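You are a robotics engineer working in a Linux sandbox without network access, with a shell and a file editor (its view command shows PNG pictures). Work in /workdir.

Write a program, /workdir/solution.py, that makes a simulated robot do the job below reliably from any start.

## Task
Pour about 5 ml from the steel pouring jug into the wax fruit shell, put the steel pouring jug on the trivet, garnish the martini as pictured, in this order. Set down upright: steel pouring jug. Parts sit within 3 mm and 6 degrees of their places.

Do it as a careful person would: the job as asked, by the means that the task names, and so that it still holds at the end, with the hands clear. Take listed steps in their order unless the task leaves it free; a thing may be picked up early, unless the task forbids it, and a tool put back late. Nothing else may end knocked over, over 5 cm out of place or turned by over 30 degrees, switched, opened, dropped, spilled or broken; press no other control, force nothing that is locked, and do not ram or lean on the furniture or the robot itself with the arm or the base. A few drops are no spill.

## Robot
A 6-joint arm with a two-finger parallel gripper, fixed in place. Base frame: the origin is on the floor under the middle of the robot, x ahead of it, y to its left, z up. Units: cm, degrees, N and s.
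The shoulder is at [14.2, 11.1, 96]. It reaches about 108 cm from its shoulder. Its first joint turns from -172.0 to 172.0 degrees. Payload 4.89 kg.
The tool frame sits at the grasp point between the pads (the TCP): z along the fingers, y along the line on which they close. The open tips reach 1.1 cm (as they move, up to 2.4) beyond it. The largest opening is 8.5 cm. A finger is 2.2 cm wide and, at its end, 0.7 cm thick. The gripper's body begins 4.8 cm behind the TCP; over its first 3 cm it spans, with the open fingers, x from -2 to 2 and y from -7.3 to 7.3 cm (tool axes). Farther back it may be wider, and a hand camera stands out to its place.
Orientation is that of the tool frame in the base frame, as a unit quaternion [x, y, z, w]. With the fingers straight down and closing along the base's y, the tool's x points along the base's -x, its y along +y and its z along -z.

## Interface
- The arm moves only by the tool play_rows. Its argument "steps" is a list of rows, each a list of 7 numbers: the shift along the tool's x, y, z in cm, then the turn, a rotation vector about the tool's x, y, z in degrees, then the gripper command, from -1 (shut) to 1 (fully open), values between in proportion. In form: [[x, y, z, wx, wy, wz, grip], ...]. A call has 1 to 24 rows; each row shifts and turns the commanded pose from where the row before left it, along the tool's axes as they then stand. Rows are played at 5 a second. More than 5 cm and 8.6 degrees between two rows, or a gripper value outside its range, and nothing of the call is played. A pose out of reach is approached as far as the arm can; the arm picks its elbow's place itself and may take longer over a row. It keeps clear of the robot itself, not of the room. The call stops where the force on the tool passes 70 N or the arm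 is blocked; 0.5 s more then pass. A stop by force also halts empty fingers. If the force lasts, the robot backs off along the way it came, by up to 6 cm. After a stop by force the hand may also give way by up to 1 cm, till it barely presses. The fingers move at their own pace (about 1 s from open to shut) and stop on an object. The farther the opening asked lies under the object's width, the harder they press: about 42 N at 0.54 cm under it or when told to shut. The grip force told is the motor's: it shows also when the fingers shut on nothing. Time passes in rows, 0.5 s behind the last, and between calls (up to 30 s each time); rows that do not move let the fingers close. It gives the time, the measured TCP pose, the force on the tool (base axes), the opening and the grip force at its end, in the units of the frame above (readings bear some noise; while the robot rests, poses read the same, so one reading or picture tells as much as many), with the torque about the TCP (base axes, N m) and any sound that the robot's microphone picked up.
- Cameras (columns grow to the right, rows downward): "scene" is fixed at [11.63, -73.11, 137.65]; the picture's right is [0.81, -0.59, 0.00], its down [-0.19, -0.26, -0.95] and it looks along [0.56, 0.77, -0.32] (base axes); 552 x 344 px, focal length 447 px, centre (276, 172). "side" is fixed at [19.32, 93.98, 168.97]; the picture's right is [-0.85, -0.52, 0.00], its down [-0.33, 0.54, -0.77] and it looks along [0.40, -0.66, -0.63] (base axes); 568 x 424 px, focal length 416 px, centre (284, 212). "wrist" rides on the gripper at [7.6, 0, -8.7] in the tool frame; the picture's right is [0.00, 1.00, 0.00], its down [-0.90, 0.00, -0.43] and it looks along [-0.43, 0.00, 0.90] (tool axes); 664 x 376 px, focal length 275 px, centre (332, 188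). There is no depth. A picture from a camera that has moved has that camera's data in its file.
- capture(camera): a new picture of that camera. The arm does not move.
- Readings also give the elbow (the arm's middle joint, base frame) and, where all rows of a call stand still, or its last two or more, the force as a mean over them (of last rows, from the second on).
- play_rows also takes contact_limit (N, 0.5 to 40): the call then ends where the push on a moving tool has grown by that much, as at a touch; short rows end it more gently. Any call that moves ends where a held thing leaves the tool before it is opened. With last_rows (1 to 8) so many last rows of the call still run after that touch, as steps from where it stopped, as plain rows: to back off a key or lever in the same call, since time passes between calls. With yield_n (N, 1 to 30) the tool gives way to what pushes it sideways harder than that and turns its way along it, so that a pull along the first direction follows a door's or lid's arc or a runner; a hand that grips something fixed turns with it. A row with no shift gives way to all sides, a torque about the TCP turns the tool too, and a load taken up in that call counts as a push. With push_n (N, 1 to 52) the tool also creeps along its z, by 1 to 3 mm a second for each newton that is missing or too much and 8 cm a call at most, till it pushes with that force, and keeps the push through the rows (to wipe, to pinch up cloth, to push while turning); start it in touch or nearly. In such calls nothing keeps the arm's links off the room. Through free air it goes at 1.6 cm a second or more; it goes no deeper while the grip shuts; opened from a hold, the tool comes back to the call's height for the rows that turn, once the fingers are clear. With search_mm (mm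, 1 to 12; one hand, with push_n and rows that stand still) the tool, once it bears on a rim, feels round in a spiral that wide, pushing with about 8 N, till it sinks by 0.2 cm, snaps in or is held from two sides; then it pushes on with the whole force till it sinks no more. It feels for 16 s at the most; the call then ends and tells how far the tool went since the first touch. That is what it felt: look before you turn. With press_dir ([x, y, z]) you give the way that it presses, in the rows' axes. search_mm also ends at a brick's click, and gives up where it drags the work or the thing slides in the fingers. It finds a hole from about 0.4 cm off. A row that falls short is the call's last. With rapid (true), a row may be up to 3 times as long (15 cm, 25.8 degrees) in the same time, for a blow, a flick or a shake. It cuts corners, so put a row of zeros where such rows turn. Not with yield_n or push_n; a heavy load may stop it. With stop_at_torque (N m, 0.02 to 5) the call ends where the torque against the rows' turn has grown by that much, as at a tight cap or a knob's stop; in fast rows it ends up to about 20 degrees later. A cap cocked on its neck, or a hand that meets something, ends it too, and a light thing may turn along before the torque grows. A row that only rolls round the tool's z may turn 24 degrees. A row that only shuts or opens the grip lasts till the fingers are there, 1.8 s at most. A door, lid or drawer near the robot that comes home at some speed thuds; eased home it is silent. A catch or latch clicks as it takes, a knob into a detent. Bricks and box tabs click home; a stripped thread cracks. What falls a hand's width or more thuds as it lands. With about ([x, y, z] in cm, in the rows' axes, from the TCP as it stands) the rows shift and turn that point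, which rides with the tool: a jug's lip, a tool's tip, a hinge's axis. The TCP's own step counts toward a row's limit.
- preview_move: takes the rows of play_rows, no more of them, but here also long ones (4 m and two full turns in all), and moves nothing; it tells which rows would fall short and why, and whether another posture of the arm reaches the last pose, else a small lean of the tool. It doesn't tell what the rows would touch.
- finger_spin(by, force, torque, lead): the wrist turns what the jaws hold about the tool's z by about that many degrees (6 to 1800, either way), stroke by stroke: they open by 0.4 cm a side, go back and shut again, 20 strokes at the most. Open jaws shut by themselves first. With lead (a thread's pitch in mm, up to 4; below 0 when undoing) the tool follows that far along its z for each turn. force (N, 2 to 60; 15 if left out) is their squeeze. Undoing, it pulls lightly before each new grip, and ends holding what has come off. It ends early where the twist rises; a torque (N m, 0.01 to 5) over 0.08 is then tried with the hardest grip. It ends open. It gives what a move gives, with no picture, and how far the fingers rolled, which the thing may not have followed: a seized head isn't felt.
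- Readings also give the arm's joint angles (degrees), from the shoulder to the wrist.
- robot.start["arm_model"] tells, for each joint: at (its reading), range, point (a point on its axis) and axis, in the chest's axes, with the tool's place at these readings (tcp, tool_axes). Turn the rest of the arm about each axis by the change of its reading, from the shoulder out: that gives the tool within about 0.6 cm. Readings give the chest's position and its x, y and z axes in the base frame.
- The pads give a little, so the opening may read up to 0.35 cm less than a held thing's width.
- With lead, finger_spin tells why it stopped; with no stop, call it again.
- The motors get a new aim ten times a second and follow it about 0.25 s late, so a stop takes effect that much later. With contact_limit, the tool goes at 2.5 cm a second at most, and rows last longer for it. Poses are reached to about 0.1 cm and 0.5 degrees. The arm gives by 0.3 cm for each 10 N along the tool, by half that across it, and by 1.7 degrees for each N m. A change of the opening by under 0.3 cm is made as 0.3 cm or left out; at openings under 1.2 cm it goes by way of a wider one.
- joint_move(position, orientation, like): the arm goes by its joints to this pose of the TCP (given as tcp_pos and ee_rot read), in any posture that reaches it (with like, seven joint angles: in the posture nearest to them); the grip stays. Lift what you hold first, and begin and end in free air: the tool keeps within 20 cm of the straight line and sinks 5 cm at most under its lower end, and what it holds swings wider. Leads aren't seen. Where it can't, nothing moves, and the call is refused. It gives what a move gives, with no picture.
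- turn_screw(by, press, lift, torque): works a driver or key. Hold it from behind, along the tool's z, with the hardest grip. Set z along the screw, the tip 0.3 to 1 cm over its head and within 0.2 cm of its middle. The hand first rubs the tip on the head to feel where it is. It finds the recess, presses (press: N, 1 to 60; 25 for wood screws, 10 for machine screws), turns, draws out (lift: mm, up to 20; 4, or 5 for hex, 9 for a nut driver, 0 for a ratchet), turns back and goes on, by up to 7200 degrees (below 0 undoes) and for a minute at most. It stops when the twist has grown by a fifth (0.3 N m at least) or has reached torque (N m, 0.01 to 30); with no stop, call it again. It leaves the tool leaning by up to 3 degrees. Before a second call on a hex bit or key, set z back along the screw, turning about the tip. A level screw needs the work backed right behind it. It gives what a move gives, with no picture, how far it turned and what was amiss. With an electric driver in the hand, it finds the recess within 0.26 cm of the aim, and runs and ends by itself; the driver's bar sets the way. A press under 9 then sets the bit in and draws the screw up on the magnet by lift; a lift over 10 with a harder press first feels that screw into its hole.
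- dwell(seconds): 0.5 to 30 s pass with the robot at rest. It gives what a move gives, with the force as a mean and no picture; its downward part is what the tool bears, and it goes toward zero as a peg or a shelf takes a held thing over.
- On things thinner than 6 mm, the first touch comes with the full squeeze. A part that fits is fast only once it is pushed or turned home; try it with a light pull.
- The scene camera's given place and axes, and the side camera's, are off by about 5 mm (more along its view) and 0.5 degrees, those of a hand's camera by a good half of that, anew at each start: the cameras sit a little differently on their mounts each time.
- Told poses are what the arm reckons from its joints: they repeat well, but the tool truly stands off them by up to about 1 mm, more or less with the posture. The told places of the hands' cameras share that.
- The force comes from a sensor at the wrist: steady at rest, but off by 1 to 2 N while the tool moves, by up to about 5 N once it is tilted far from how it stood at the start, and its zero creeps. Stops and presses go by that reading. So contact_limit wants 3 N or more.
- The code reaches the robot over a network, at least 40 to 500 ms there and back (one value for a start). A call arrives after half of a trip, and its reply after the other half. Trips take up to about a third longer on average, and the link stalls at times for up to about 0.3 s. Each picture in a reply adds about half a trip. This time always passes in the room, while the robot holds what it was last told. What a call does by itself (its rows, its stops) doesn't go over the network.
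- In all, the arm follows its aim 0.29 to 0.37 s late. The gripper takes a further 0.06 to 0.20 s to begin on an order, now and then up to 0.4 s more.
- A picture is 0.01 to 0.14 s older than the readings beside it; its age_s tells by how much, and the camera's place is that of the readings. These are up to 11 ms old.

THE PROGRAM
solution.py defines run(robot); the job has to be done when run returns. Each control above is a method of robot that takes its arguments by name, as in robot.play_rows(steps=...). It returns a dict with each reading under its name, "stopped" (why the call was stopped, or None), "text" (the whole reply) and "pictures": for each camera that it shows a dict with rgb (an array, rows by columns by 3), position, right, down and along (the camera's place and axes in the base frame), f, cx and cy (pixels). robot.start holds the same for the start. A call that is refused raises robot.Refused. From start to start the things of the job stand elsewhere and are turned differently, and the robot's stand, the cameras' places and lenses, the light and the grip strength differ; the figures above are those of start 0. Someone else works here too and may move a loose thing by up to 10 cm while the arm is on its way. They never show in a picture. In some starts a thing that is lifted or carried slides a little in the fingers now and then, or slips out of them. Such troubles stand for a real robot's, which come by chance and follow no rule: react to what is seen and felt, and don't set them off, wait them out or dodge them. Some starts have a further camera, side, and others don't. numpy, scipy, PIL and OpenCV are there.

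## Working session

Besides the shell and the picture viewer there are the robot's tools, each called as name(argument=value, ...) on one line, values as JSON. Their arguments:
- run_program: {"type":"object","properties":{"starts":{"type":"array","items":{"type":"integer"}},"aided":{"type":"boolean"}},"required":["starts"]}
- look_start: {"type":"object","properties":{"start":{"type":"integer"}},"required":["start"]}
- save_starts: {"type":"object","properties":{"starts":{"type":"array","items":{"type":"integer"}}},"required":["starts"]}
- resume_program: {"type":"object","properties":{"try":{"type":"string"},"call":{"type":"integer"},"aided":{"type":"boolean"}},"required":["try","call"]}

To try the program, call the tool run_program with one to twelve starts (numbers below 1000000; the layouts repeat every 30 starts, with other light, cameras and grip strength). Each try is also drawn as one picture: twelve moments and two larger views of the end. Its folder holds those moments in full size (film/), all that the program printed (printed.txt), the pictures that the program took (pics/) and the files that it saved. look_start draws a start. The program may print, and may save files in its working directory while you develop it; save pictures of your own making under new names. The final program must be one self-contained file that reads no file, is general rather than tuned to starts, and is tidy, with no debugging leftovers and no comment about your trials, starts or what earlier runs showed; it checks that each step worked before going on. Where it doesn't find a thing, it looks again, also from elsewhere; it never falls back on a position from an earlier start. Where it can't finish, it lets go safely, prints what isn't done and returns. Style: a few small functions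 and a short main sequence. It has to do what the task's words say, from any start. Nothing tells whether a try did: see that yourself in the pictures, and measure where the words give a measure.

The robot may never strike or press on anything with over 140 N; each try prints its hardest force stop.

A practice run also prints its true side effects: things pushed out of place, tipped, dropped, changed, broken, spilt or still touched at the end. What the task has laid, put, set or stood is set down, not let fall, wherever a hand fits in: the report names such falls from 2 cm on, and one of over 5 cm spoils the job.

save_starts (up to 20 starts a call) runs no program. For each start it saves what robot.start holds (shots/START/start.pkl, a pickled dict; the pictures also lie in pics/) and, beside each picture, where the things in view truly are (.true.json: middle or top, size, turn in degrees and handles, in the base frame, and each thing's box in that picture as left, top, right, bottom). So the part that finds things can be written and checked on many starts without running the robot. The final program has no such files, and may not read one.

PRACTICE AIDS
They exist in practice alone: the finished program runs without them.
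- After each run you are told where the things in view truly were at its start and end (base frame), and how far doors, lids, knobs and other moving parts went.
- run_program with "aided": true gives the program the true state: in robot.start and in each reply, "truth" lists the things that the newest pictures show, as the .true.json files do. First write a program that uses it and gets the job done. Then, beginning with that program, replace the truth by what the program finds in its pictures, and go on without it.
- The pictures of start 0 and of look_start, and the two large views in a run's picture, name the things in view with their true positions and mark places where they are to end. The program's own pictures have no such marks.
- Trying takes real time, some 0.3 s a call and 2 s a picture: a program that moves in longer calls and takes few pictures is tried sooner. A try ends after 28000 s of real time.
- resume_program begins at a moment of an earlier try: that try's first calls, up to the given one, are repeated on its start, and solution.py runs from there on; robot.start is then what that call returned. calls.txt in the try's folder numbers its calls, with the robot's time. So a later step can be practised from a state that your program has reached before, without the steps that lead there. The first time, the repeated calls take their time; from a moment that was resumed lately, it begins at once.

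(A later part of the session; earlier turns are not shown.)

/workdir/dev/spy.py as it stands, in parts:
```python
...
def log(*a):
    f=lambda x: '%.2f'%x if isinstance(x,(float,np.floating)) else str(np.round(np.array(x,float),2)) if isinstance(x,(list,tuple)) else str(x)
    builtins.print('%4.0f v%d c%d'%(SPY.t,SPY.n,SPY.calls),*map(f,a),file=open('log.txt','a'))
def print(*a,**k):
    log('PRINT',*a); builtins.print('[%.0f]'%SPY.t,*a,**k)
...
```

```bash
cd /workdir; cp -r src dev/src_022; cat > dev/p3.py <<'EOF'
import sys,re
import numpy as np
key=sys.argv[2]
for d in sys.argv[3:]:
    out=[]; cur=''; on=False
    for l in open(f'runs/{sys.argv[1]}_start{d}/log.txt'):
        g=re.findall(r'\[(.*?)\]',l); f=lambda s:np.array(s.split(),float); w=l.split()
        if w[3]=='TRIAL': cur='%s%+d '%('AB'[int(w[-2])%2],round(10*float(w[-1])))
        if w[3]=='REFUSED': out.append('REF '+l[25:120])
        if w[3]=='sounded': on=key in l
        if not on: continue
        if w[3]=='note' and w[4]!='hover':
            p=(100*f(g[0])).round().astype(int); F=f(g[1]).round().astype(int)
            cur+={'dip':'d%d,%d(%d,%d)'%(p[1],p[2],F[1],F[2]),'push':' p%d(%d)'%(p[0],F[0]),'right':' r%d(%d,%d,%d)'%(p[2],*F)}[w[4]]+'S'*(w[-1]=='S')
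        if w[3]=='lowered': out.append(cur+' =%d'%round(100*float(l.split('left ')[1].split()[0]))); cur=''
    print(d,' | '.join(out).replace('=900','X'))
EOF
python dev/p3.py 022 martini 2 6 11 12 16 18 19 21 23 25 28 29
```

```text
2 A+0 d-9,-2(-1,0) p15(0)S r3(0,0,0) =7 | B+0 d-1,4(-1,1) p20(-3) r-6(1,-1,1) =3 | A+1 d0,0(-1,0) p21(-2)S r-8(0,-1,-1) =2 | B+1 d0,-2(1,0) p15(0)S r-4(1,0,0) =7 | d1,-1(0,0) p29(-1)S r-2(0,-1,0) =8
6 A+0 d0,3(0,0) p48(-2) r0(-1,0,0) =8 | B+0 d3,2(0,0) p34(0)S r-7(0,0,0) =3 | A+1 d-3,3(0,1) p32(-1) r2(0,0,1) =7 | B+1 d0,5(0,1) p34(-2) r-4(0,1,0) =8 | d4,3(0,0) p31(-1) r1(-1,0,-1) =5
11 A+0 d1,2(0,0) p30(-1) r-5(0,0,0) =8 | B+0 d4,5(0,0) p28(-1) r0(0,0,-1) =8 | A+1 d-1,-6(0,0) p31(-2) r-8(0,-1,0) =6 | B+1 d4,-1(0,0) p34(-1)S r1(0,-1,0) =7 | d0,1(0,0) p38(0) r0(-1,0,0) =5
12 A+0 d0,-7(0,1) p-2(0)S r-6(0,-1,1) =9 | B+0 d-1,-7(0,0) p-3(0)S r2(0,0,0) =5 | A+1 d-7,2(1,0) p10(0)S r-7(0,0,0) =4 | B+1 d-4,3(0,1) p33(-1)S r-5(0,0,0) =9 | d-8,-1(0,1) p35(-3) r-3(-1,0,1) =3
16 A+0 d0,9(-1,0) p4(0)S r2(2,-3,0) =4 | B+0 d7,-1(0,1) p34(-1) r-8(0,-1,0) =8 | A+1 d0,1(0,0) p32(0) r-2(0,-1,0) =5 | B+1 d4,9(0,1) p-2(0)S r18(4,-3,8) =39 | d2,-2(1,0) p38(-1) r-4(1,-1,0) =5
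18 A+0 d-2,3(0,0) p17(0)S r-8(0,0,0) =4 | B+0 d4,5(0,0) p22(-1)S r-4(0,0,0) =5 | A+1 d1,5(0,0) p22(0)S r-5(0,0,0) =0 | B+1 d7,-6(0,0) p21(0)S r-1(0,0,0) =2 | d6,-4(0,0) p20(0)S r4(0,-1,0) =6
19 A+0 d-2,-3(1,1) p29(-1)S r-6(0,0,1) =6 | B+0 d2,-5(0,0) p28(-1)S r2(0,0,0) =2 | A+1 d-3,-3(0,1) p28(-2) r-5(1,0,1) =5 | B+1 d-7,-8(0,0) p27(0)S r-1(0,-1,0) =10 | d-7,0(-1,1) p24(-1)S r-5(0,-1,1) =8
21 A+0 d3,-3(0,0) p45(-1) r0(1,1,0) =7 | B+0 d-1,8(0,0) p37(0) r3(1,0,0) =4 | A+1 d-6,-2(0,1) p48(0) r-1(1,0,0) =6 | B+1 d4,-5(0,0) p37(0) r2(3,0,4) =3 | d-5,-2(0,0) p40(0) r1(1,2,0) =4
23 A+0 d7,-5(0,0) p37(-3) r-5(-2,-1,0) =4 | B+0 d-7,-1(0,1) p31(-2) r0(-1,0,1) =5 | A+1 d5,-1(0,0) p16(0)S r21(1,-4,7) =43 | B+1 d-3,-1(0,0) p34(-1)S r19(-2,-4,7) =40 | d1,1(0,0) p31(-2) r0(-1,-1,1) =4
25 A+0 d-3,2(0,1) p-20(-1)S r11(-1,4,6) =-2 | B+0 d2,2(1,0) p-10(0)S r-5(-1,0,-1) =2 | A+1 d-4,-4(0,0) p21(0)S r-2(-1,0,-1) =1 | B+1 d1,3(0,1) p10(-2)S r-2(0,0,0) =8 | d-3,-4(0,0) p16(0)S r-8(-1,0,0) =3
28 A+0 d-3,-4(1,0) p27(-2)S r1(-1,-1,-1) =3 | B+0 d7,4(0,0) p25(-2)S r-2(0,0,-1) =9 | A+1 d4,1(0,0) p17(-1)S r-3(0,0,0) =8 | B+1 d-3,-1(1,-1) p32(-2)S r-6(-1,-2,0) =7 | d-1,-5(0,0) p29(0)S r-6(0,0,0) =4
29 A+0 d-4,-2(0,0) p33(-1)S r-2(1,1,0) =6 | B+0 d7,2(-1,0) p34(-1) r-2(1,0,1) =2 | A+1 d-5,4(0,0) p44(-1) r-2(0,1,0) =4 | B+1 d-4,-1(0,0) p40(-2)S r-8(-2,1,0) =2 | d6,0(0,0) p42(-1) r-2(-1,1,0) =6
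```

```bash
cd /workdir && python dev/p3.py 022 sign 2 6 11 12 16 18 19 21 23 25 28 29
```

```text
2 A+0 d-2,-4(1,-1) p7(0)S r7(1,-1,0) =1 | B+0 d2,5(-1,1) p7(0)S r0(2,-1,0) =-1 | A+1 d-4,-13(0,0) p9(0)S r4(1,-2,-1) =-1 | B+1 d1,52(0,2)S X | A-1 d-1,53(0,0)S X | B-1 d2,-2(-1,-1) p4(-1)S r-2(0,-1,0) =-3 | d-5,-9(0,0) p-14(-1)S r-2(2,-1,0) =-3
6 A+0 d-1,-2(0,0) p-15(-1)S r4(0,0,0) =-2 | B+0 d0,4(0,0) p-14(-1)S r-3(1,0,0) =-2 | A+1 d-1,-1(0,0) p-16(-1)S r-1(-1,0,0) =-1 | B+1 d-7,-1(0,0) p-13(0)S r4(0,-1,0) =-1 | A-1 d-6,60(0,1)S X | B-1 d12,4(1,0) p-4(0)S r1(0,2,0) =0
11 A+0 d0,5(-1,0) p8(-1)S r0(0,0,-1) =1 | B+0 d-12,-2(-2,0) p6(0)S r-6(0,-1,0) =1 | A+1 d-1,57(0,1)S X | B+1 d-6,10(-3,1) p12(0)S r4(0,0,1) =-3 | A-1 d-3,57(0,0)S X | B-1 d2,9(0,0) p7(0)S r-6(1,0,0) =-1 | d-1,-4(0,1) p-10(0)S r0(2,2,1) =0 | d-2,0(0,0) p-36(0)S r4(1,0,1) =-1
12 A+0 d3,-7(-3,1) p1(0)S r3(0,-1,0) =3 | B+0 d-1,-12(1,0) p2(-1)S r1(-1,-1,0) =0 | A+1 d-9,5(-3,1) p0(0)S r-5(-1,-1,1) =-1 | B+1 d4,59(0,1)S X | A-1 d2,-3(0,-1) p-6(0)S r5(-1,-1,-1) =0 | B-1 d2,4(1,0) p-1(0)S r5(-1,1,0) =3
16 A+0 d5,-1(1,0) p-12(-1)S r4(2,2,0) =-17 | B+0 d4,-6(1,0) p-1(0)S r-2(2,0,0) =-3 | A+1 d-5,1(0,0) p11(0)S r5(1,-1,0) =-4 | B+1 d-1,0(0,0) p-2(0)S r-8(1,-1,-1) =0 | A-1 d-3,46(-1,0)S X | B-1 d-1,33(0,0)S p-18(0)S r44(0,0,2)S X | d2,58(0,1)S X | d-4,55(0,1)S X | d3,53(0,1)S X | d2,47(-1,1)S X | d0,51(0,1)S X | d-3,43(0,1)S X | d4,35(-1,1)S p-43(0)S r35(-1,0,3)S =76 | d4,45(0,0)S X
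18 A+0 d-2,3(0,0) p-2(0)S r-1(-1,0,-1) =-3 | B+0 d2,-9(0,0) p-5(0)S r-3(0,0,0) =-2 | A+1 d-3,9(0,0) p-5(0)S r-3(0,0,0) =-4 | B+1 d-2,-3(0,0) p-8(0)S r-5(0,0,0) =-2 | A-1 d6,59(0,2)S X | B-1 d2,57(0,2)S X
19 A+0 d-2,6(0,1) p-8(0)S r1(1,-1,1) =1 | B+0 d-7,3(1,0) p-10(0)S r-5(1,0,0) =-2 | A+1 d0,56(0,1)S X | B+1 d3,61(0,2)S X | A-1 d-1,4(2,0) p-9(0)S r2(1,0,0) =-2 | B-1 d3,-7(1,0) p-14(-2)S r5(0,0,1) =-1 | d-5,-9(0,0) p-1(-1)S r-3(0,-1,-1) =3
21 A+0 d0,-5(0,0) p-14(-1)S r3(0,0,0) =1 | B+0 d3,-9(0,0) p-15(0)S r4(1,0,0) =-2 | A+1 d-6,16(-2,1) p-9(-1)S r4(0,0,1) =-1 | B+1 d-1,10(-2,1) p-7(-1)S r-1(0,1,1) =0 | A-1 d3,-3(0,0) p-20(0)S r-1(0,0,0) =1 | B-1 d2,-1(0,0) p-11(-1)S r-4(0,1,0) =-1 | d1,51(0,1)S X | d0,47(0,1)S X | d4,52(0,1)S X | d3,47(0,2)S X | d5,47(0,1)S X | d6,47(-1,2)S X | d2,50(0,2)S X | d-7,3(-1,0) p-9(-1)S r1(0,-1,0) =-15
23 A+0 d2,-3(0,1) p-5(0)S r-1(0,-1,1) =0 | B+0 d0,2(0,0) p-7(0)S r-1(-1,0,1) =-2 | A+1 d-5,9(-4,2) p-7(-1)S r-1(0,-2,1) =-5 | B+1 d-1,57(0,1)S X | A-1 d1,0(0,0) p-4(0)S r-8(-1,0,0) =-1 | B-1 d5,2(0,0) p3(0)S r-7(0,1,1) =-3 |  =14 | d-2,56(0,1)S X | d5,55(0,1)S X | d2,58(-2,1)S X | d-5,6(-1,0) p3(-1)S r0(0,1,0) =-3
25 A+0 d6,1(0,0) p-13(-1)S r-1(0,0,-1) =0 | B+0 d0,5(3,1) p-13(0)S r2(1,3,0) =-3 | A+1 d4,-8(0,1) p-16(0)S r12(0,-1,0) =-2 | B+1 d1,-6(-2,1) p-19(-1)S r6(1,-1,0) =-5 | A-1 d-6,55(-1,0)S X | B-1 d-9,58(0,2)S X |  =15 | d-3,3(1,0) p10(0)S r3(0,1,-1) =1
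28 A+0 d-4,4(1,1) p-32(0)S r3(0,0,-1) =-1 | B+0 d-2,-14(0,0) p-25(-1)S r1(1,-1,0) =0 | A+1 d0,5(-3,1) p-28(0)S r-10(0,-1,0) =-5 | B+1 d-8,-1(-1,0) p-19(-1)S r4(1,2,0) =-2 | A-1 d4,9(0,1) p-30(-2)S r2(0,0,0) =-5 | B-1 d6,4(0,0) p-23(-1)S r-5(-1,1,-1) =-3
29 A+0 d6,-9(0,1) p-13(0)S r-3(0,0,0) =0 | B+0 d4,6(0,1) p-11(0)S r-2(1,0,1) =0 | A+1 d-5,4(0,1) p-7(-1)S r4(1,-3,1) =-3 | B+1 d-6,7(-1,1) p-3(0)S r2(1,0,1) =-3 | A-1 d2,52(1,0)S X | B-1 d2,-9(0,0) p-7(-1)S r3(0,1,0) =-2
```

```bash
cd /workdir && wc -l src/*.py && cat src/10_geom.py src/20_arm.py
```

```text
  102 src/10_geom.py
  110 src/20_arm.py
  186 src/25_vision.py
  212 src/30_things.py
  141 src/40_hand.py
  168 src/50_find.py
  288 src/60_place.py
  110 src/70_pour.py
   30 src/80_main.py
 1347 total
import contextlib
import copy
import functools
import itertools
from dataclasses import dataclass, replace

import cv2
import numpy as np
from scipy import ndimage, optimize
from scipy.spatial.transform import Rotation

# ---------------------------------------------------------------- geometry (cm, degrees, 4 x 4 poses)

X, Y, Z = np.eye(3)


def unit(v):
    v = np.asarray(v, float)
    return v / np.maximum(np.linalg.norm(v, axis=-1, keepdims=True), 1e-9)


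def pose(p=(0, 0, 0), R=np.eye(3)):
    T = np.eye(4)
    T[:3, :3], T[:3, 3] = R, p
    return T


def shift(x=0., y=0., z=0.):
    return pose((x, y, z))


def turn(axis, degrees=1.):
    return pose(R=cv2.Rodrigues(np.radians(np.asarray(axis, float) * degrees))[0])


def nudge(step):
    """The pose of a shift followed by a rotation vector."""
    return pose(step[:3]) @ turn(step[3:6])


def step_of(T):
    return np.r_[T[:3, 3], Rotation.from_matrix(T[:3, :3]).as_rotvec(degrees=True)]


def inv(T):
    return pose(-T[:3, :3].T @ T[:3, 3], T[:3, :3].T)


def apply(T, points):
    return np.asarray(points, float) @ T[:3, :3].T + T[:3, 3]


def wrap(angle, period=360.):
    return (angle + period / 2) % period - period / 2


def bearing(v):
    return np.degrees(np.arctan2(v[1], v[0]))


def tilt_of(T):
    return np.degrees(np.arccos(np.clip(T[2, 2], -1, 1)))


def ring(radius, z=0., centre=(0, 0), n=48):
    a = np.linspace(0, 2 * np.pi, n, endpoint=False)
    return np.c_[centre[0] + radius * np.cos(a), centre[1] + radius * np.sin(a), np.full(n, z)]


def lathe(*profile, n=32):
    """Rings of the given (radius, z)."""
    return np.vstack([ring(radius, z, n=n) for radius, z in profile])


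def block(xs, ys, zs):
    return np.array(list(itertools.product(xs, ys, zs)), float)


def balls(a, b, radius, end_radius=None):
    """A row of spheres (x, y, z, r) from a to b."""
    n = int(np.linalg.norm(np.subtract(b, a)) / max(radius, .5)) + 2
    return np.linspace([*a, radius], [*b, end_radius or radius], n)


def carried(T, spheres):
    return np.c_[apply(T, spheres[:, :3]), spheres[:, 3]]


def line(A, B, pace=1., extra_turn=0., eased=False):
    """Poses from A to B, one for each row; the turn about the vertical may go the other way round."""
    q = Rotation.from_matrix((B @ inv(A))[:3, :3]).as_quat()
    spin = wrap(2 * np.degrees(np.arctan2(q[2], q[3]))) + extra_turn
    rest = step_of(inv(turn(Z, spin) @ A) @ B)[3:]
    rows = max(np.linalg.norm((B - A)[:3, 3]) / 4.5, np.hypot(spin, np.linalg.norm(rest)) / 7.6) / pace
    shares = np.linspace(0, 1, int(rows * (1.6 if eased else 1)) + 2)[1:]
    return [pose(A[:3, 3] + s * (B - A)[:3, 3], (turn(Z, spin * s) @ A @ turn(rest, s))[:3, :3])
            for s in (np.sin(shares * np.pi / 2) ** 2 if eased else shares)]


def apart(A, B):
    """The distance and the angle between two poses."""
    return np.linalg.norm(step_of(inv(A) @ B).reshape(2, 3), axis=1)


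# ---------------------------------------------------------------- the arm's build

SHOULDER, UPPER_ARM, FOREARM, WRIST_SIDE, WRIST_STEP, HAND = np.array([6., 0, 96]), 42.5, 39.2, 13.4, 10., 24.2
JOINT_RANGE = np.array([[-160, -80, 16, -58, 16, -168], [160, 100, 152, 250, 164, 168]])
FULL_OPEN, TABLE = 8.5, 90.
FINGERS_DOWN = turn(Y, 180)


def joints(T):
    """The joint angles for a tool pose, elbow up; None if it is out of reach."""
    w = T[:3, 3] - HAND * T[:3, 2] - SHOULDER
    if np.hypot(w[0], w[1]) < 22:
        return None
    base = np.arctan2(w[1], w[0]) - np.arcsin(WRIST_SIDE / np.hypot(w[0], w[1]))
    c, s = np.cos(base), np.sin(base)
    x, z, w = np.array([T[:3, 0], T[:3, 2], w]) @ [[c, -s, 0], [s, c, 0], [0, 0, 1]]
    pitch = np.arctan2(-z[0], -z[2])
    u = np.array([np.cos(pitch), 0, -np.sin(pitch)])
    j = w - WRIST_STEP * u
    c = (j[0] ** 2 + j[2] ** 2 - UPPER_ARM ** 2 - FOREARM ** 2) / (2 * UPPER_ARM * FOREARM)
    if abs(c) > 1:
        return None
    elbow = np.arccos(c)
    lift = np.arctan2(j[0], j[2]) - np.arctan2(FOREARM * np.sin(elbow), UPPER_ARM + FOREARM * c)
    roll = np.arctan2(np.linalg.det([x, u, z]), -x @ u)
    q = np.degrees([base, lift, elbow, lift + elbow - pitch, np.arccos(np.clip(z[1], -1, 1)), roll])
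    return q if ((q > JOINT_RANGE[0]) & (q < JOINT_RANGE[1])).all() else None


def effort(A, B):
    """How far the joints turn between two tool poses, in whole turns."""
    a, b = joints(A), joints(B)
    return 1. if a is None or b is None else abs(a - b).max() / 360


def links(q):
    """The poses of the elbow and of the first wrist joint."""
    elbow = pose(SHOULDER) @ turn(Z, q[0]) @ turn(Y, q[1]) @ shift(z=UPPER_ARM) @ turn(Y, q[2])
    return elbow, elbow @ shift(z=FOREARM) @ turn(Y, -q[3])


def tip_reach(opening):
    """How far the finger tips lie beyond the TCP."""
    return np.sqrt(5.7 ** 2 - (opening / 2 - .6) ** 2) - 3.3


FOREARM_BALLS = balls((0, .7, 0), (0, .7, FOREARM), 6.5, 5.5)
WRIST_BALLS = np.vstack([balls((0, -1, 0), (0, WRIST_SIDE, 0), 5.5), balls((-3, WRIST_SIDE, 0), (WRIST_STEP, WRIST_SIDE, 0), 5.3)])
BODY_BALLS = np.vstack([balls((0, 0, -12), (0, 0, -27), 4.4), balls((0, -2, -6.8), (0, 2, -6.8), 2.4),
                        balls((-4.4, 0, -9.9), (-4.4, 0, -11), 2.2), balls((4, 0, -12), (7, 0, -10.5), 1.2),
                        balls((8.2, -.6, -10.1), (8.2, .6, -10.1), 2.3)])


@functools.cache
def hand_balls(opening):
    tip, y = tip_reach(opening), opening / 2
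    finger = np.vstack([balls((x, y + .38, tip - .38), (x, y + .55, tip - 3.6), .4, .58) for x in (-.7, .7)] +
                       [balls((x, y + 1.3, tip - 4.6), (x, y * .55 + 3.4, tip - 6.2), 1.3) for x in (-.8, .8)] +
                       [balls((0, y * .55 + 3.6, tip - 6.4), (0, y * .2 + 4.8, -8.6), 1.9)] +
                       [balls((x, y + .8, tip - 4.8), (x, 1.3, -7.5), 1.) for x in (-1, 1)])
    return np.vstack([BODY_BALLS, finger, finger * [1, -1, 1, 1]])


def slab(half_x, half_y, bottom, top, centre=(0, 0)):
    return [*centre, half_x, half_y, .01, .01, bottom, top]


def cone(bottom_radius, top_radius, bottom, top, centre=(0, 0)):
    return [*centre, 0, 0, bottom_radius, top_radius, bottom, top]


def skin(solids):
    """Points on slabs and cones, as spheres of no size."""
    rings = [(ring(r0 + s * (r1 - r0), z0 + s * (z1 - z0), n=16 if r1 > 1 else 5), a, b, x, y)
             for x, y, a, b, r0, r1, z0, z1 in solids for s in np.linspace(0, 1, int((z1 - z0) / 2.5) + 2)]
    points = np.vstack([p + np.sign(p) * [a, b, 0] + [x, y, 0] for p, a, b, x, y in rings])
    return np.c_[points, np.zeros(len(points))]


class Space:
    """The table and the solids on it, given as (pose, solids) pairs."""

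    def __init__(self, placed, table=TABLE):
        self.table = table
        frames = np.array([inv(T @ shift(*solid[:2])) for T, solids in placed for solid in solids]).reshape(-1, 4, 4)
        self.turns, self.shifts = frames[:, :3, :3], frames[:, :3, 3:]
        self.sizes = np.reshape([solid[2:] for _, solids in placed for solid in solids], (-1, 6)).T[:, :, None]

    def gap(self, spheres):
        x, y, z = (self.turns @ spheres[:, :3].T + self.shifts).transpose(1, 0, 2)
        a, b, r0, r1, z0, z1 = self.sizes
        level, flare = z.clip(z0, z1), (r1 - r0) / (z1 - z0)
        side = (np.hypot((abs(x) - a).clip(0), (abs(y) - b).clip(0)) - r0 - flare * (level - z0)) / np.hypot(1, flare)
        distance = np.hypot(side.clip(0), z - level).min(0, initial=99)
        return (np.minimum(distance, spheres[:, 2] - self.table) - spheres[:, 3]).min()

    def room(self, T, opening, load=np.zeros((0, 4))):
        """How clear of the solids the arm and its load are at a tool pose; -9 if the robot can't take it."""
        q = joints(T)
        if q is None:
            return -9.
        elbow, wrist = links(q)
        hand = carried(T, np.vstack([hand_balls(round(opening, 1)), load]))
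        x, y, z = apply(inv(elbow), hand[:, :3]).T
        from_forearm = (np.sqrt(x ** 2 + y ** 2 + (z - z.clip(0, FOREARM)) ** 2) - hand[:, 3]).min()
        if from_forearm < 5.5 or apply(elbow, WRIST_SIDE * Y)[0] < -12:
            return -9.
        return self.gap(np.vstack([carried(elbow, FOREARM_BALLS), carried(wrist, WRIST_BALLS), hand]))
```

```bash
cd /workdir && cat src/25_vision.py src/30_things.py
```

```text
# ---------------------------------------------------------------- pictures and outline fitting

MOUNT = pose((7.62, 0, -8.64), np.array([[0, 1, 0], [-.9028, 0, -.4301], [-.4301, 0, .9028]]).T)
SHADES = dict(  # weights of the logarithms of red, green and blue
    dark=(-.33, -.33, -.33), light=(.33, .33, .33), pale=(-.6, .1, .9), grey=(-1.1, 0, 1.3), steel=(-1, -.2, .7), black=(-.6, -.3, .3),
    pink=(1.6, -3.4, 1.8), mint=(-1.2, 1.9, -.6), green=(-.9, 1.3, -.4), yellow=(.5, .5, -1), red=(.9, -.9, 0), brown=(.1, -.9, .3),
    violet=(.3, -1.5, 1.2), straw=(-2.4, 3.3, -.7))


def sample(image, uv):
    """Interpolated picture values at pixel places of any shape."""
    flat = uv.reshape(-1, 2).astype(np.float32)
    padded = np.vstack([flat, np.zeros((512 - len(flat) % 512, 2), np.float32)]).reshape(-1, 512, 2)
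    values = cv2.remap(image, padded, None, cv2.INTER_LINEAR, borderMode=cv2.BORDER_REPLICATE)
    return values.reshape(-1, *image.shape[2:])[:len(flat)].reshape(uv.shape[:-1] + image.shape[2:])


def told_tool(picture):
    """The tool pose that goes with a wrist picture."""
    axes = np.array([picture["right"], picture["down"], picture["along"]]).T
    return pose(picture["position"], Rotation.from_matrix(axes).as_matrix()) @ inv(MOUNT)


def finger_pieces(opening):
    """Convex pieces that cover the fingers in a wrist picture."""
    tip, y = tip_reach(opening), opening / 2
    pad = block((-1.12, 1.12), (y, y + .75), (tip - 3.8, tip))
    back = np.vstack([block((-.8, .8), (y + .7, y + 1.3), (tip - 4, tip - .6)), block((-1, 1), (y, y + 2.4), (tip - 5, tip - 3.8))])
    link = np.vstack([block((-2, 2), (y + .2, y + 2.9), (tip - 5.5, tip - 3.7)), block((-2, 2), (y * .4, y * .5 + 5.2), (-7.4, -6))])
    body = block((-2, 2), (-4, 4), (-7.4, -4.8))
    return [piece * [1, side, 1] for piece in (pad, back, link) for side in (1, -1)] + [body]


class View:
    """A wrist picture, the pose of the tool that took it and the mask of what the hand leaves free."""

    def __init__(self, picture, tool, opening, mount):
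        self.tool, self.f, self.centre = tool, picture["f"], np.array([picture["cx"], picture["cy"]]) - .5
        self.log, self.shades, self.floor = np.log(picture["rgb"].astype(np.float32) + 12), {}, 0.
        self.remount(mount)
        self.free = np.pad(np.ones(np.subtract(self.log.shape[:2], 6), np.float32), 3)
        self.free = self.behind(tool, finger_pieces(opening)).free

    def remount(self, mount):
        self.mount, self.camera = mount, self.tool @ mount

    def behind(self, T, pieces):
        """The same view without what some convex pieces hide."""
        view, cover = copy.copy(self), np.zeros_like(self.free)
        for piece in pieces:
            cv2.fillConvexPoly(cover, cv2.convexHull(self.project(apply(T, piece)).round().astype(np.int32)), 1)
        view.free = self.free * (1 - cv2.dilate(cover, np.ones((5, 5))))
        return view

    def project(self, points, camera=None):
        q = apply(inv(self.camera if camera is None else camera), points)
        return q[..., :2] / np.maximum(q[..., 2:], .5) * self.f + self.centre

    def shade(self, name, blur=.7):
        key = name.strip("±_"), blur
        if key not in self.shades:
            self.shades[key] = cv2.GaussianBlur(self.log @ np.float32(SHADES[key[0]]), None, blur)
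        return self.shades[key]


def moved(T, looks):
    return [(shade, [apply(T, piece) for piece in pieces]) for shade, pieces in looks]


def outline(view, T, pieces, spacing, covers):
    """Points (in the thing's frame), outward picture normals and pixels along the outline of a union of convex pieces."""
    hulls, points, normals, owners = [], [], [], []
    for k, piece in enumerate([*pieces, *covers]):
        uv = view.project(apply(T, piece)).astype(np.float32)
        order = cv2.convexHull(uv, returnPoints=False)[:, 0]
        order = np.r_[order, order[0]]
        sides = np.diff(uv[order], axis=0)
        run = np.r_[0, np.cumsum(np.linalg.norm(sides, axis=1))]
        at = np.linspace(0, run[-1], int(np.clip(run[-1] / spacing, 8, 300)), endpoint=False) + 1e-3
        side_normals = unit(sides[:, ::-1] * [1, -1])
        hulls.append((side_normals, np.sum(side_normals * uv[order[:-1]], 1)))
        points.append(np.array([np.interp(at, run, c) for c in piece[order].T]).T)
        normals.append(side_normals[np.searchsorted(run, at).clip(1, len(sides)) - 1])
        owners.append(np.full(len(at), k))
    points, normals, owners = map(np.concatenate, (points, normals, owners))
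    uv = view.project(apply(T, points))
    shown = (owners < len(pieces)) & (apply(T, points)[:, 2] > view.floor)
    for k, (side_normals, offsets) in enumerate(hulls):
        shown &= (owners == k) | ((uv @ side_normals.T - offsets).max(1) > .3)
    return points[shown], normals[shown], uv[shown]


def edges(view, T, looks, spacing=2.5, masked=True):
    """For each look (shade, pieces) of a thing that shows: its number, its shade and its outline.

    A shade with ± may be stronger or weaker than its background; one with _ lies behind the first look."""
    for k, (shade, pieces) in enumerate(looks):
        found = outline(view, T, pieces, spacing, looks[0][1] * ("_" in shade))
        shown = sample(view.free, found[2]) > (.9 if masked else -1)
        if shown.sum() > 2:
            yield k, shade, *(part[shown] for part in found)


def edge_offsets(view, shade, normals, uv, reach):
    """How far along each normal the nearest strong edge lies, and how clear it is (0 to 1)."""
    steps = np.arange(-reach - 1, reach + 1.01, .5)
    places = uv[:, None] + steps[:, None] * normals[:, None]
    profile = ndimage.uniform_filter1d(sample(view.shade(shade), places), 3, axis=0, mode="nearest")
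    drop = (profile[:, :-4] - profile[:, 4:]) * (sample(view.free, places[:, 2:-2]) > .9)
    drop, steps = abs(drop) if "±" in shade else drop, steps[2:-2]
    best = (drop * np.exp(-.5 * (steps / reach) ** 2))[:, 1:-1].argmax(1) + 1
    left, peak, right = (drop[np.arange(len(uv)), best + k] for k in (-1, 0, 1))
    fine = .25 * (right - left) / np.maximum(2 * peak - left - right, 1e-6)
    return steps[best] + fine.clip(-.5, .5), np.clip(peak / .12 - .15, 0, 1) * (abs(fine) < .5)


def motion(project):
    """Pixel motion per unit of each of the six pose steps."""
    return (np.stack([project(D) for D in SMALL_STEPS], -1) - project(np.eye(4))[..., None]) * 1e2


SMALL_STEPS = [nudge(step) for step in np.eye(6) * 1e-2]


def refine(looks, T, views, slack, reaches=(5, 4, 3, 2, 2), mount_slack=None):
    """Fit a thing's pose to the edges in the views; slack is how far it may move along and about its own axes.

    With mount_slack the views' camera may move on the hand, too. Gives the share of the outline on edges and the pose."""
    start, mount, swell = T, views[0].mount, np.eye(len(looks))
    prior = 1 / np.maximum(np.r_[slack, mount_slack or [0] * 6, [.15] * len(looks)], 1e-4) ** 2
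    for reach in reaches:
        rows, found = [], []
        for view in views:
            for k, shade, points, normals, uv in edges(view, T, looks):
                by_thing = motion(lambda D: view.project(apply(T @ D, points)))
                by_mount = motion(lambda D: view.project(apply(T, points), view.tool @ D @ view.mount)) if mount_slack else 0 * by_thing
                rows.append(np.c_[np.einsum("nk,nkj->nj", normals, np.dstack([by_thing, by_mount])), swell[[k] * len(uv)]])
                found.append(edge_offsets(view, shade, normals, uv, reach))
        if not rows:
            return 0., start
        rows, (offsets, clear) = np.vstack(rows), np.hstack(found)
        so_far = np.r_[step_of(inv(start) @ T), step_of(views[0].mount @ inv(mount)), [0] * len(looks)]
        step = np.zeros(len(prior))
        for scale in reach * np.array([.7, .5, .4, .35, .35]):
            weights = clear / (1 + ((offsets - rows @ step) / scale) ** 2) ** 2
            step = np.linalg.solve(rows.T * weights @ rows + np.diag(prior), rows.T @ (weights * offsets) - prior * so_far)
        T = T @ nudge(step[:6])
        for view in views if mount_slack else ():
            view.remount(nudge(step[6:12]) @ view.mount)
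    return np.sum(clear * (abs(offsets - rows @ step) < 1.2)) / (len(clear) + 15), T


def scan(looks, T, views, offsets, blur):
    """Score a pose at each world offset by the edges along its outline. Gives the best score and pose."""
    total, count = np.zeros((2, len(offsets)))
    for view in views:
        if sample(view.free, view.project(apply(T, looks[0][1][0]).mean(0) + offsets)).any() or len(views) < 4:
            for _, shade, points, normals, _ in edges(view, T, looks, 3 * blur, masked=False):
                uv, image = view.project(apply(T, points) + offsets[:, None]), view.shade(shade, blur * .7)
                drop, seen = sample(image, uv - blur * normals) - sample(image, uv + blur * normals), sample(view.free, uv)
                total += (np.tanh((abs(drop) - .03 if "±" in shade else drop) / .15) * seen).sum(1)
                count += seen.sum(1) * .8 + .2 * len(points)
    scores = total / (count + 15)
    return scores.max(), pose(offsets[scores.argmax()]) @ T


def best(scored, count=1):
    return sorted(scored, key=lambda pair: -pair[0])[:count]


def lattice(reach, step, axes=(X, Y)):
    """Offsets within a reach along some axes."""
    steps = np.array(list(itertools.product(np.arange(-(reach // step), reach // step + 1) * step, repeat=len(axes))))
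    return steps[np.linalg.norm(steps, axis=1) <= reach] @ np.array(axes)


def mount_by_pads(view):
    """The camera's place on the hand, from where it sees the open pads."""
    face = np.array([[x * side, 4.29, z] for x, z in ((1.12, -2.7), (1.12, .7), (.79, 1.11)) for side in (1, -1)])
    pad = np.vstack([face, face + [0, .11, 0]])
    looks, bare = [("dark", [pad, pad * [1, -1, 1]])], copy.copy(view)
    bare.free = np.float32(np.indices(view.free.shape)[0] < view.project(apply(view.tool, [1.1, 4.3, -2.1]))[1])
    guess = scan(looks, view.tool, [bare], lattice(1.1, .15, (X, Y, Z)), 2)[1]
    return inv(refine(looks, guess, [bare], [.3, .3, .3, 0, 0, 0])[1]) @ view.tool @ view.mount


# ---------------------------------------------------------------- the things, each in a frame at the middle of its foot

@dataclass(eq=False)
class Thing:
    name: str
    solids: list                # slabs and cones that cover it
    middle: tuple = (0, 0, 0)   # the point to look at
    looks: list = ()            # (shade, convex pieces) pairs
    side_looks: list = ()       # the same when it lies or is seen from the side, where they differ
    held_looks: list = ()       # the same when it is in the hand
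    yaws: list = (0,)           # the turns that tell its upright poses apart
    falls: list = ()            # the ways it lies when it has fallen over
    slack: tuple = (0, 0, 5)    # how freely it tilts and turns when upright
    play: tuple = ()            # how freely it then shifts and turns between the pads
    sunk: float = 0.            # how much of its foot a slot may hide
    size: float = 2.            # about half its width
    grips: list = ()            # (cost, tool pose, width)
    margin: float = .08         # how clear of other things the fingers must stay
    seat: "Seat" = None         # where it belongs
    seated: bool = False
    place: np.ndarray = None    # its pose in the room or, once seated, on its base
    home: np.ndarray = None     # its pose in the slot it was first taken from
    sure: bool = False          # whether a close look has borne the pose out

    @property
    def pose(self):
        return self.seat.base.pose @ self.place if self.seated else self.place

    @pose.setter
    def pose(self, T):
        self.place = inv(self.seat.base.pose) @ T if self.seated else T

    def mark_seated(self, seated):
        T, self.seated = self.pose, seated
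        self.pose = T

    def centre(self):
        return apply(self.pose, self.middle)

    def pieces(self):
        return [skin([solid])[:, :3] for solid in self.solids]


@dataclass
class Seat:
    base: Thing
    mouth: np.ndarray       # a thing's pose on the base as it begins to enter
    depth: float
    period: int = 15        # the turn after which it sits the same
    askew: float = 0.       # the cost of setting it down at other turns; 0 if it doesn't go in then
    look: tuple = ()        # the shade and the outline of a close-fitting hole, on the base
    radius: float = 0.      # half the length of a long or wide foot that goes into it
    lean: np.ndarray = None  # how the thing leans as it is let go, if not upright

    def pose(self, yaw=0., height=0.):
        """The thing's pose at a height over its seat."""
        return self.base.pose @ self.mouth @ turn(Z, yaw) @ shift(z=height - self.depth) @ (np.eye(4) if self.lean is None else self.lean)

    def yaws(self):
        misses = {yaw: abs(wrap(yaw, self.period)) for yaw in ALL_ROUND}
        return [(self.askew * (miss > 0) * (1 + miss / 90), yaw) for yaw, miss in misses.items() if self.askew or not miss]


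def grips(point, width, azimuths, leans, *depths, ideal=0.):
    """Ways to hold a thing with the finger tips a depth beyond a point, deep ones preferred; a positive lean raises the camera."""
    return [(abs(lean - ideal) / 40 + 3 * (max(depths) - depth),
             pose(point) @ turn(Z, azimuth) @ FINGERS_DOWN @ turn(Y, lean) @ shift(z=depth - tip_reach(width)), width)
            for azimuth in azimuths for lean in leans for depth in depths]


def flat_grips(height, width, azimuth, thickness):
    """Ways to pinch up a thing that lies flat, with one corner of the pads at a height up its side."""
    return [(3 + 5 * short + 2 * (lean == 90), shift(z=height) @ turn(Z, azimuth + half_turn) @ shift(side * (short - thickness / 2)) @
             FINGERS_DOWN @ turn(Y, side * lean) @ shift(-.79 * side, 0, -tip_reach(width)), width)
            for half_turn in (0, 180) for side in (1, -1) for lean in (45, 60, 90) for short in (-.03, .04, .11, .18, .25)]


def petals(count, foot, reach, top):
    oval = ring(1, n=14)
    along = (1 + oval[:, 0]) / 2
    petal = np.c_[.1 + (reach - .1) * along, .54 * oval[:, 1], foot + (top - foot) * along]
    return [apply(turn(Z, 360 / count * k), petal) for k in range(count)]


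def swirl_lobes():
    profile = (1.53, 0), (1.7, .3), (1.66, .85), (1.18, 1.38), (.3, 2), (0, 2), (0, 0)
    lobe = np.array([apply(turn(Z, angle - 13 * z), [radius * share, 0, z])
                     for radius, z in profile for angle, share in ((-22.5, .83), (-8, .96), (0, 1), (8, .96), (22.5, .83))])
    return [apply(turn(Z, 45 * k), lobe) for k in range(8)]


def uneven_ring(radii, z):
    return ring(np.interp(np.linspace(0, len(radii), 48, endpoint=False), range(len(radii)), radii, period=len(radii)), z)


def rounded_plate(half_x, half_y, radius, z):
    corner = ring(radius, z, n=24)
    return corner + np.sign(corner[:, :2].round(6)) @ [[half_x - radius, 0, 0], [0, half_y - radius, 0]]


ALL_ROUND = range(0, 360, 15)
LIP = np.array([6., 0, 15.5])
BOARD_TOP, GARNISH_TOP, MARTINI_TOP, TRIVET_TOP, WICK_TOP = 1.8, 1.4, 15.9, 1.8, 8.4
JUG_RIM = "steel", [np.vstack([ring(5.2, 15.5, n=96), LIP + [0, .33, 0], LIP - [0, .33, 0]])]
MARTINI_FOOT = [("light", [ring(3.41, .22, n=64)]), ("±light", [lathe((3.7, 0), (3.7, .16), n=64)])]
MARTINI_BOWL = [("yellow", [lathe((.55, 9), (3.9, 13.95))]), ("_grey", [lathe((3.9, 13.95), (4.7, MARTINI_TOP - .1))])]
SIGN_PLATE = "black", [block((-2.5, 2.5), (-.15, .15), (0, 4))]
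SIGN_SLOT = "dark", [block((4.88, 10.14), (-4.4, -3.98), [BOARD_TOP - .09])]
STRAW_HOLE = "dark", [ring(.38, MARTINI_TOP - .04, (-1.2, 2.8), 16)]
LIME_SLOT = "dark", [block((-2.88, -2.12), (-2.47, .47), [MARTINI_TOP - .04])]
SHELL_WALL = np.array([2.1, 2.04, 2, 2.1, 2.07, 2.22, 2.23, 2.05, 2.15, 2.16, 2.17, 2.11, 2.15, 2.17, 2.17, 2.13])
SHELL_MOUTH = np.array([1.47, 1.47, 1.42, 1.42, 1.47, 1.42, 1.26, 1.5, 1.43, 1.35, 1.34, 1.35, 1.35, 1.41, 1.41, 1.45])

jug = Thing(
    "steel pouring jug", [cone(5.2, 5.2, 0, 15.5), cone(.5, 1.4, 12.5, 15.5, (4.6, 0)), slab(2.3, 1.2, 3.2, 14.3, (-7.4, 0))], (0, 0, 15.5),
    [JUG_RIM, ("±steel", [np.array([[x, y, z] for x, z in ((-5.6, 13.8), (-7.4, 14.25), (-8.9, 13)) for y in (-1.2, 1.2)])])],
    held_looks=[JUG_RIM, ("yellow", [ring(4.95, .9)])], yaws=range(0, 360, 6), play=(.15, .05, .1, 1, 1.5, 2), size=6,
    grips=[grip for side in (1, -1) for grip in grips(apply(turn(Z, side * 133), (5.1, 0, 13.8)), .6, [side * 223], [30], 1.9)])
shell = Thing(
    "wax fruit shell", [cone(1.7, 2.2, 0, 2.1)], (0, 0, 2),
    [("grey", [np.vstack([uneven_ring(SHELL_WALL * share, z) for share, z in ((.75, .2), (.91, .8), (1, 1.5), (1, 1.98))])]),
     ("dark", [uneven_ring(SHELL_MOUTH, 2.07)])],
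    yaws=range(0, 360, 20), grips=grips((0, 0, 1.5), 4.2, ALL_ROUND, (0, -10, 10), .3))
trivet = Thing("trivet", [cone(9, 9, 0, TRIVET_TOP)], (0, 0, TRIVET_TOP), [("steel", [lathe((8.9, .9), (8.9, TRIVET_TOP))])], slack=(0, 0, 0), size=9)
board = Thing(
    "serving board", [slab(12, 7, 0, BOARD_TOP)], (0, 0, BOARD_TOP),
    [("±brown", [rounded_plate(12, 7, 1.5, BOARD_TOP - .07)]), ("dark", [ring(.24, BOARD_TOP - .09, (.82, -4.03), 16)]), SIGN_SLOT],
    yaws=range(0, 360, 4), size=10)
martini = Thing(
    "martini candle",
    [cone(3.7, 3.7, 0, .4), cone(.4, .4, 0, 9), cone(.7, 3.8, 8.7, 13.5), cone(3.8, 4.85, 13.5, 16.4), cone(.1, .1, 16, 17.1)], (0, 0, 14),
    [("light", [ring(4.5, MARTINI_TOP)]), LIME_SLOT, STRAW_HOLE, ("±dark", [ring(1.6, MARTINI_TOP - .04, (2.4, 0))]),
     ("_yellow", [lathe((.7, 9), (3.87, 13.8))])],
    MARTINI_BOWL, MARTINI_FOOT, range(0, 360, 10), [turn(Y, 86)], play=(.03, .02, .03, .2, 1, .2), size=5,
    grips=grips((0, 0, 6), .76, ALL_ROUND, (-56, -62, -68, 70, 80, 90), 1.5, ideal=-64))
shot = Thing(
    "shot glass candle", [cone(1.85, 2.15, 0, 5.75), cone(.1, .1, 5.7, WICK_TOP)], (0, 0, 4.5),
    [("pink", [ring(2.06, 5.7)]), ("_pink", [lathe((1.78, .84), (2.04, 5.4))]), ("mint", [lathe((.105, 5.9), (.105, WICK_TOP - .04), n=8)])],
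    [("pink", [lathe((1.78, .84), (2.08, 5.7))])],
    falls=[turn(Y, 86)], slack=(.3, .3, 0), size=2.5, grips=grips((0, 0, 4.6), 4.2, ALL_ROUND, (0, -20, 20, -45, 45, -60, 60, 72, 82), 1.1))
swirl = Thing(
    "wax cream swirl", [cone(1.6, 1.6, 0, .9), cone(1.6, .3, .9, 2)], (0, 0, 1), [("pale", swirl_lobes()), ("dark", [ring(.17, 1.92, n=12)])],
    yaws=(0, 15, 30), falls=[turn(Y, 35) @ turn(Z, roll) for roll in (0, 22)], grips=grips((0, 0, .6), 3.3, ALL_ROUND, (0, -10, 10, -20, 20, -35, 35, -50, 50), .35, .1))
blossom = Thing(
    "wax jasmine blossom", [cone(.17, .17, 0, 2.6), cone(.4, 1.8, 2.6, 3.4), cone(1.8, 1.3, 3.4, 4)], (0, 0, 3),
    [("grey", petals(6, 2.7, 1.86, 3.45) + [lathe((.2, 2.85), (1.08, 3.8), n=12)]), ("_green", [lathe((.1, 0), (.16, .12), (.16, 2.55), n=12)]),
     ("yellow", [lathe((.37, 3.15), (.18, 3.6), n=12)])],
    yaws=range(0, 60, 15), falls=[turn(Y, tilt) @ turn(Z, roll) for tilt in (43, 65) for roll in (0, 30)], slack=(3, 3, 8), sunk=1.1,
    grips=grips((0, 0, 3.45), 3.5, ALL_ROUND, range(-60, 61, 15), .8, .5, ideal=-20))
sign = Thing(
    "name sign", [slab(2.5, .15, 0, 4)], (0, 0, 2.5), [SIGN_PLATE],
    [SIGN_PLATE, ("light", [block((-2.1, 2.1), [.15], (2.93, 3.43))]), ("yellow", [block((-1.85, 1.85), [.15], (1.6, 2.33))])],
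    yaws=range(0, 180, 12), falls=[turn(X, 90)], slack=(2, 2, 5), sunk=1., size=2.5, margin=-.03,
    grips=grips((0, 0, 2.8), .3, (0, 180), (0, -15, 15, -30, 30), .7) + flat_grips(3.1, 5., 90, .3))
lime = Thing(
    "wax lime slice", [slab(1.7, .3, 0, 3.4)], (0, 0, 1.7),
    [("green", [apply(shift(z=1.7) @ turn(X, 90), lathe((1.68, -.2), (1.68, .2), (1.45, -.36), (1.45, .36)))])],
    yaws=range(0, 180, 15), falls=[turn(X, 90)], slack=(2, 0, 5), sunk=.7, margin=0.,
    grips=grips((0, 0, 2.3), .6, (0, 180), (0, -15, 15, -30, 30), .6) + flat_grips(2.2, 3.4, 90, .6))
straw = Thing(
    "striped wax straw", [cone(.3, .3, 0, 8)], (0, 0, 5),
    [("violet", [lathe((.29, 0), (.29, 8), n=12)]), ("red", [lathe((.29, 7.3), (.29, 8), n=12)])],
    falls=[turn(Y, 90)], slack=(2, 2, 0), sunk=1.2, margin=0.,
    grips=grips((0, 0, 6.2), .6, ALL_ROUND, (0, -20, -45, 15), 1.4, ideal=-15) + flat_grips(5.5, .6, 0, .6))
garnish_board = Thing(
    "garnish board", [slab(12, 12, 0, GARNISH_TOP)], (0, 0, GARNISH_TOP), [("straw", [rounded_plate(12, 12, 1, GARNISH_TOP)])],
    yaws=range(0, 90, 4), size=12)
leaflet = Thing(
    "leaflet", [slab(7 - .22 * z, 21.2, z, z + 3, (7 + .22 * z, 0)) for z in range(0, 27, 3)], (1, 0, 2),
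    [("pale", [apply(turn(Y, 24), block([0], (-21, 21), (0, 29.7)))])], yaws=range(-12, 13, 2), size=12)
workshop = Thing(  # the fittings round the work, from the trivet's place
    "workshop", [slab(13, 20, 0, 14, (11, -33)), slab(40, 20, 0, 3, (0, -30)), slab(10, 20, 0, 24, (24, -15)), slab(10, 99, 0, 80, (42, 50)),
                 slab(7.5, 1.8, 0, 1.6, (.4, 32)), slab(11, 9, 0, 3, (1.5, 108)), slab(20, 20, 0, 16, (24, 137)), slab(20, 20, 0, 6, (9, 147))])

jug.seat = Seat(trivet, shift(z=TRIVET_TOP), 0)
martini.seat = Seat(board, shift(-6, 1, BOARD_TOP), .58, 360, 3, ("dark", [ring(3.8, BOARD_TOP - .15, (-6, 1), 64)]), 3.7)
shot.seat = Seat(board, shift(6, 3, BOARD_TOP), .7, look=("dark", [ring(1.9, BOARD_TOP - .15, (6, 3))]), radius=1.8)
swirl.seat = Seat(shot, shift(z=WICK_TOP), 2.8)
blossom.seat = Seat(board, shift(.82, -4.03, BOARD_TOP), 1.2, 60, .3, ("dark", [ring(.29, BOARD_TOP, (.82, -4.03), 16)]))
sign.seat = Seat(board, shift(7.51, -4.19, BOARD_TOP), 1., 180, look=SIGN_SLOT, radius=2.5)
straw.seat = Seat(martini, shift(-1.2, 2.8, MARTINI_TOP), 1.9, look=STRAW_HOLE)
lime.seat = Seat(martini, shift(-2.5, -1, MARTINI_TOP) @ turn(Z, 90), .7, 180, look=LIME_SLOT)
shell.seat = Seat(martini, shift(2.4, 0, MARTINI_TOP), .3, 360, .2)
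GARNISH = [martini, shot, swirl, blossom, sign, straw, lime, shell]
LOOSE = [jug, *GARNISH]
THINGS = LOOSE + [board, trivet, garnish_board, leaflet, workshop]
UNSEEN = [(shift(130, 0, TABLE), [slab(105, 200, 0, 19)])]    # where the tall things may be till they are found


def space(*without):
    """What the arm must keep clear of."""
    return Space(placed(*without) + UNSEEN)


def placed(*without):
    return [(thing.pose, thing.solids) for thing in THINGS if thing.pose is not None and thing not in without]


def rested(thing, T):
    """A pose of a thing, raised or lowered onto what it would rest on there."""
    if tilt_of(T) > 15:
        lowest = apply(T, np.vstack(thing.pieces()))[:, 2].min()
        return shift(z=np.clip(lowest, TABLE - .2, TABLE + BOARD_TOP) - lowest) @ T
    level, foot = TABLE, np.array([[T[0, 3], T[1, 3], TABLE + .5, 0]])
    for base, top in ((garnish_board, GARNISH_TOP - thing.sunk), (board, BOARD_TOP), (trivet, TRIVET_TOP)) if thing.seat else ():
        if base.pose is not None and Space([(base.pose, base.solids)], 0).gap(foot) == 0:
            level = TABLE + top
    if thing.seat and thing.seat.base.pose is not None and np.linalg.norm((thing.seat.pose() - T)[:2, 3]) < 1.2:
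        level = thing.seat.pose()[2, 3]
    return shift(z=level - T[2, 3]) @ T
```

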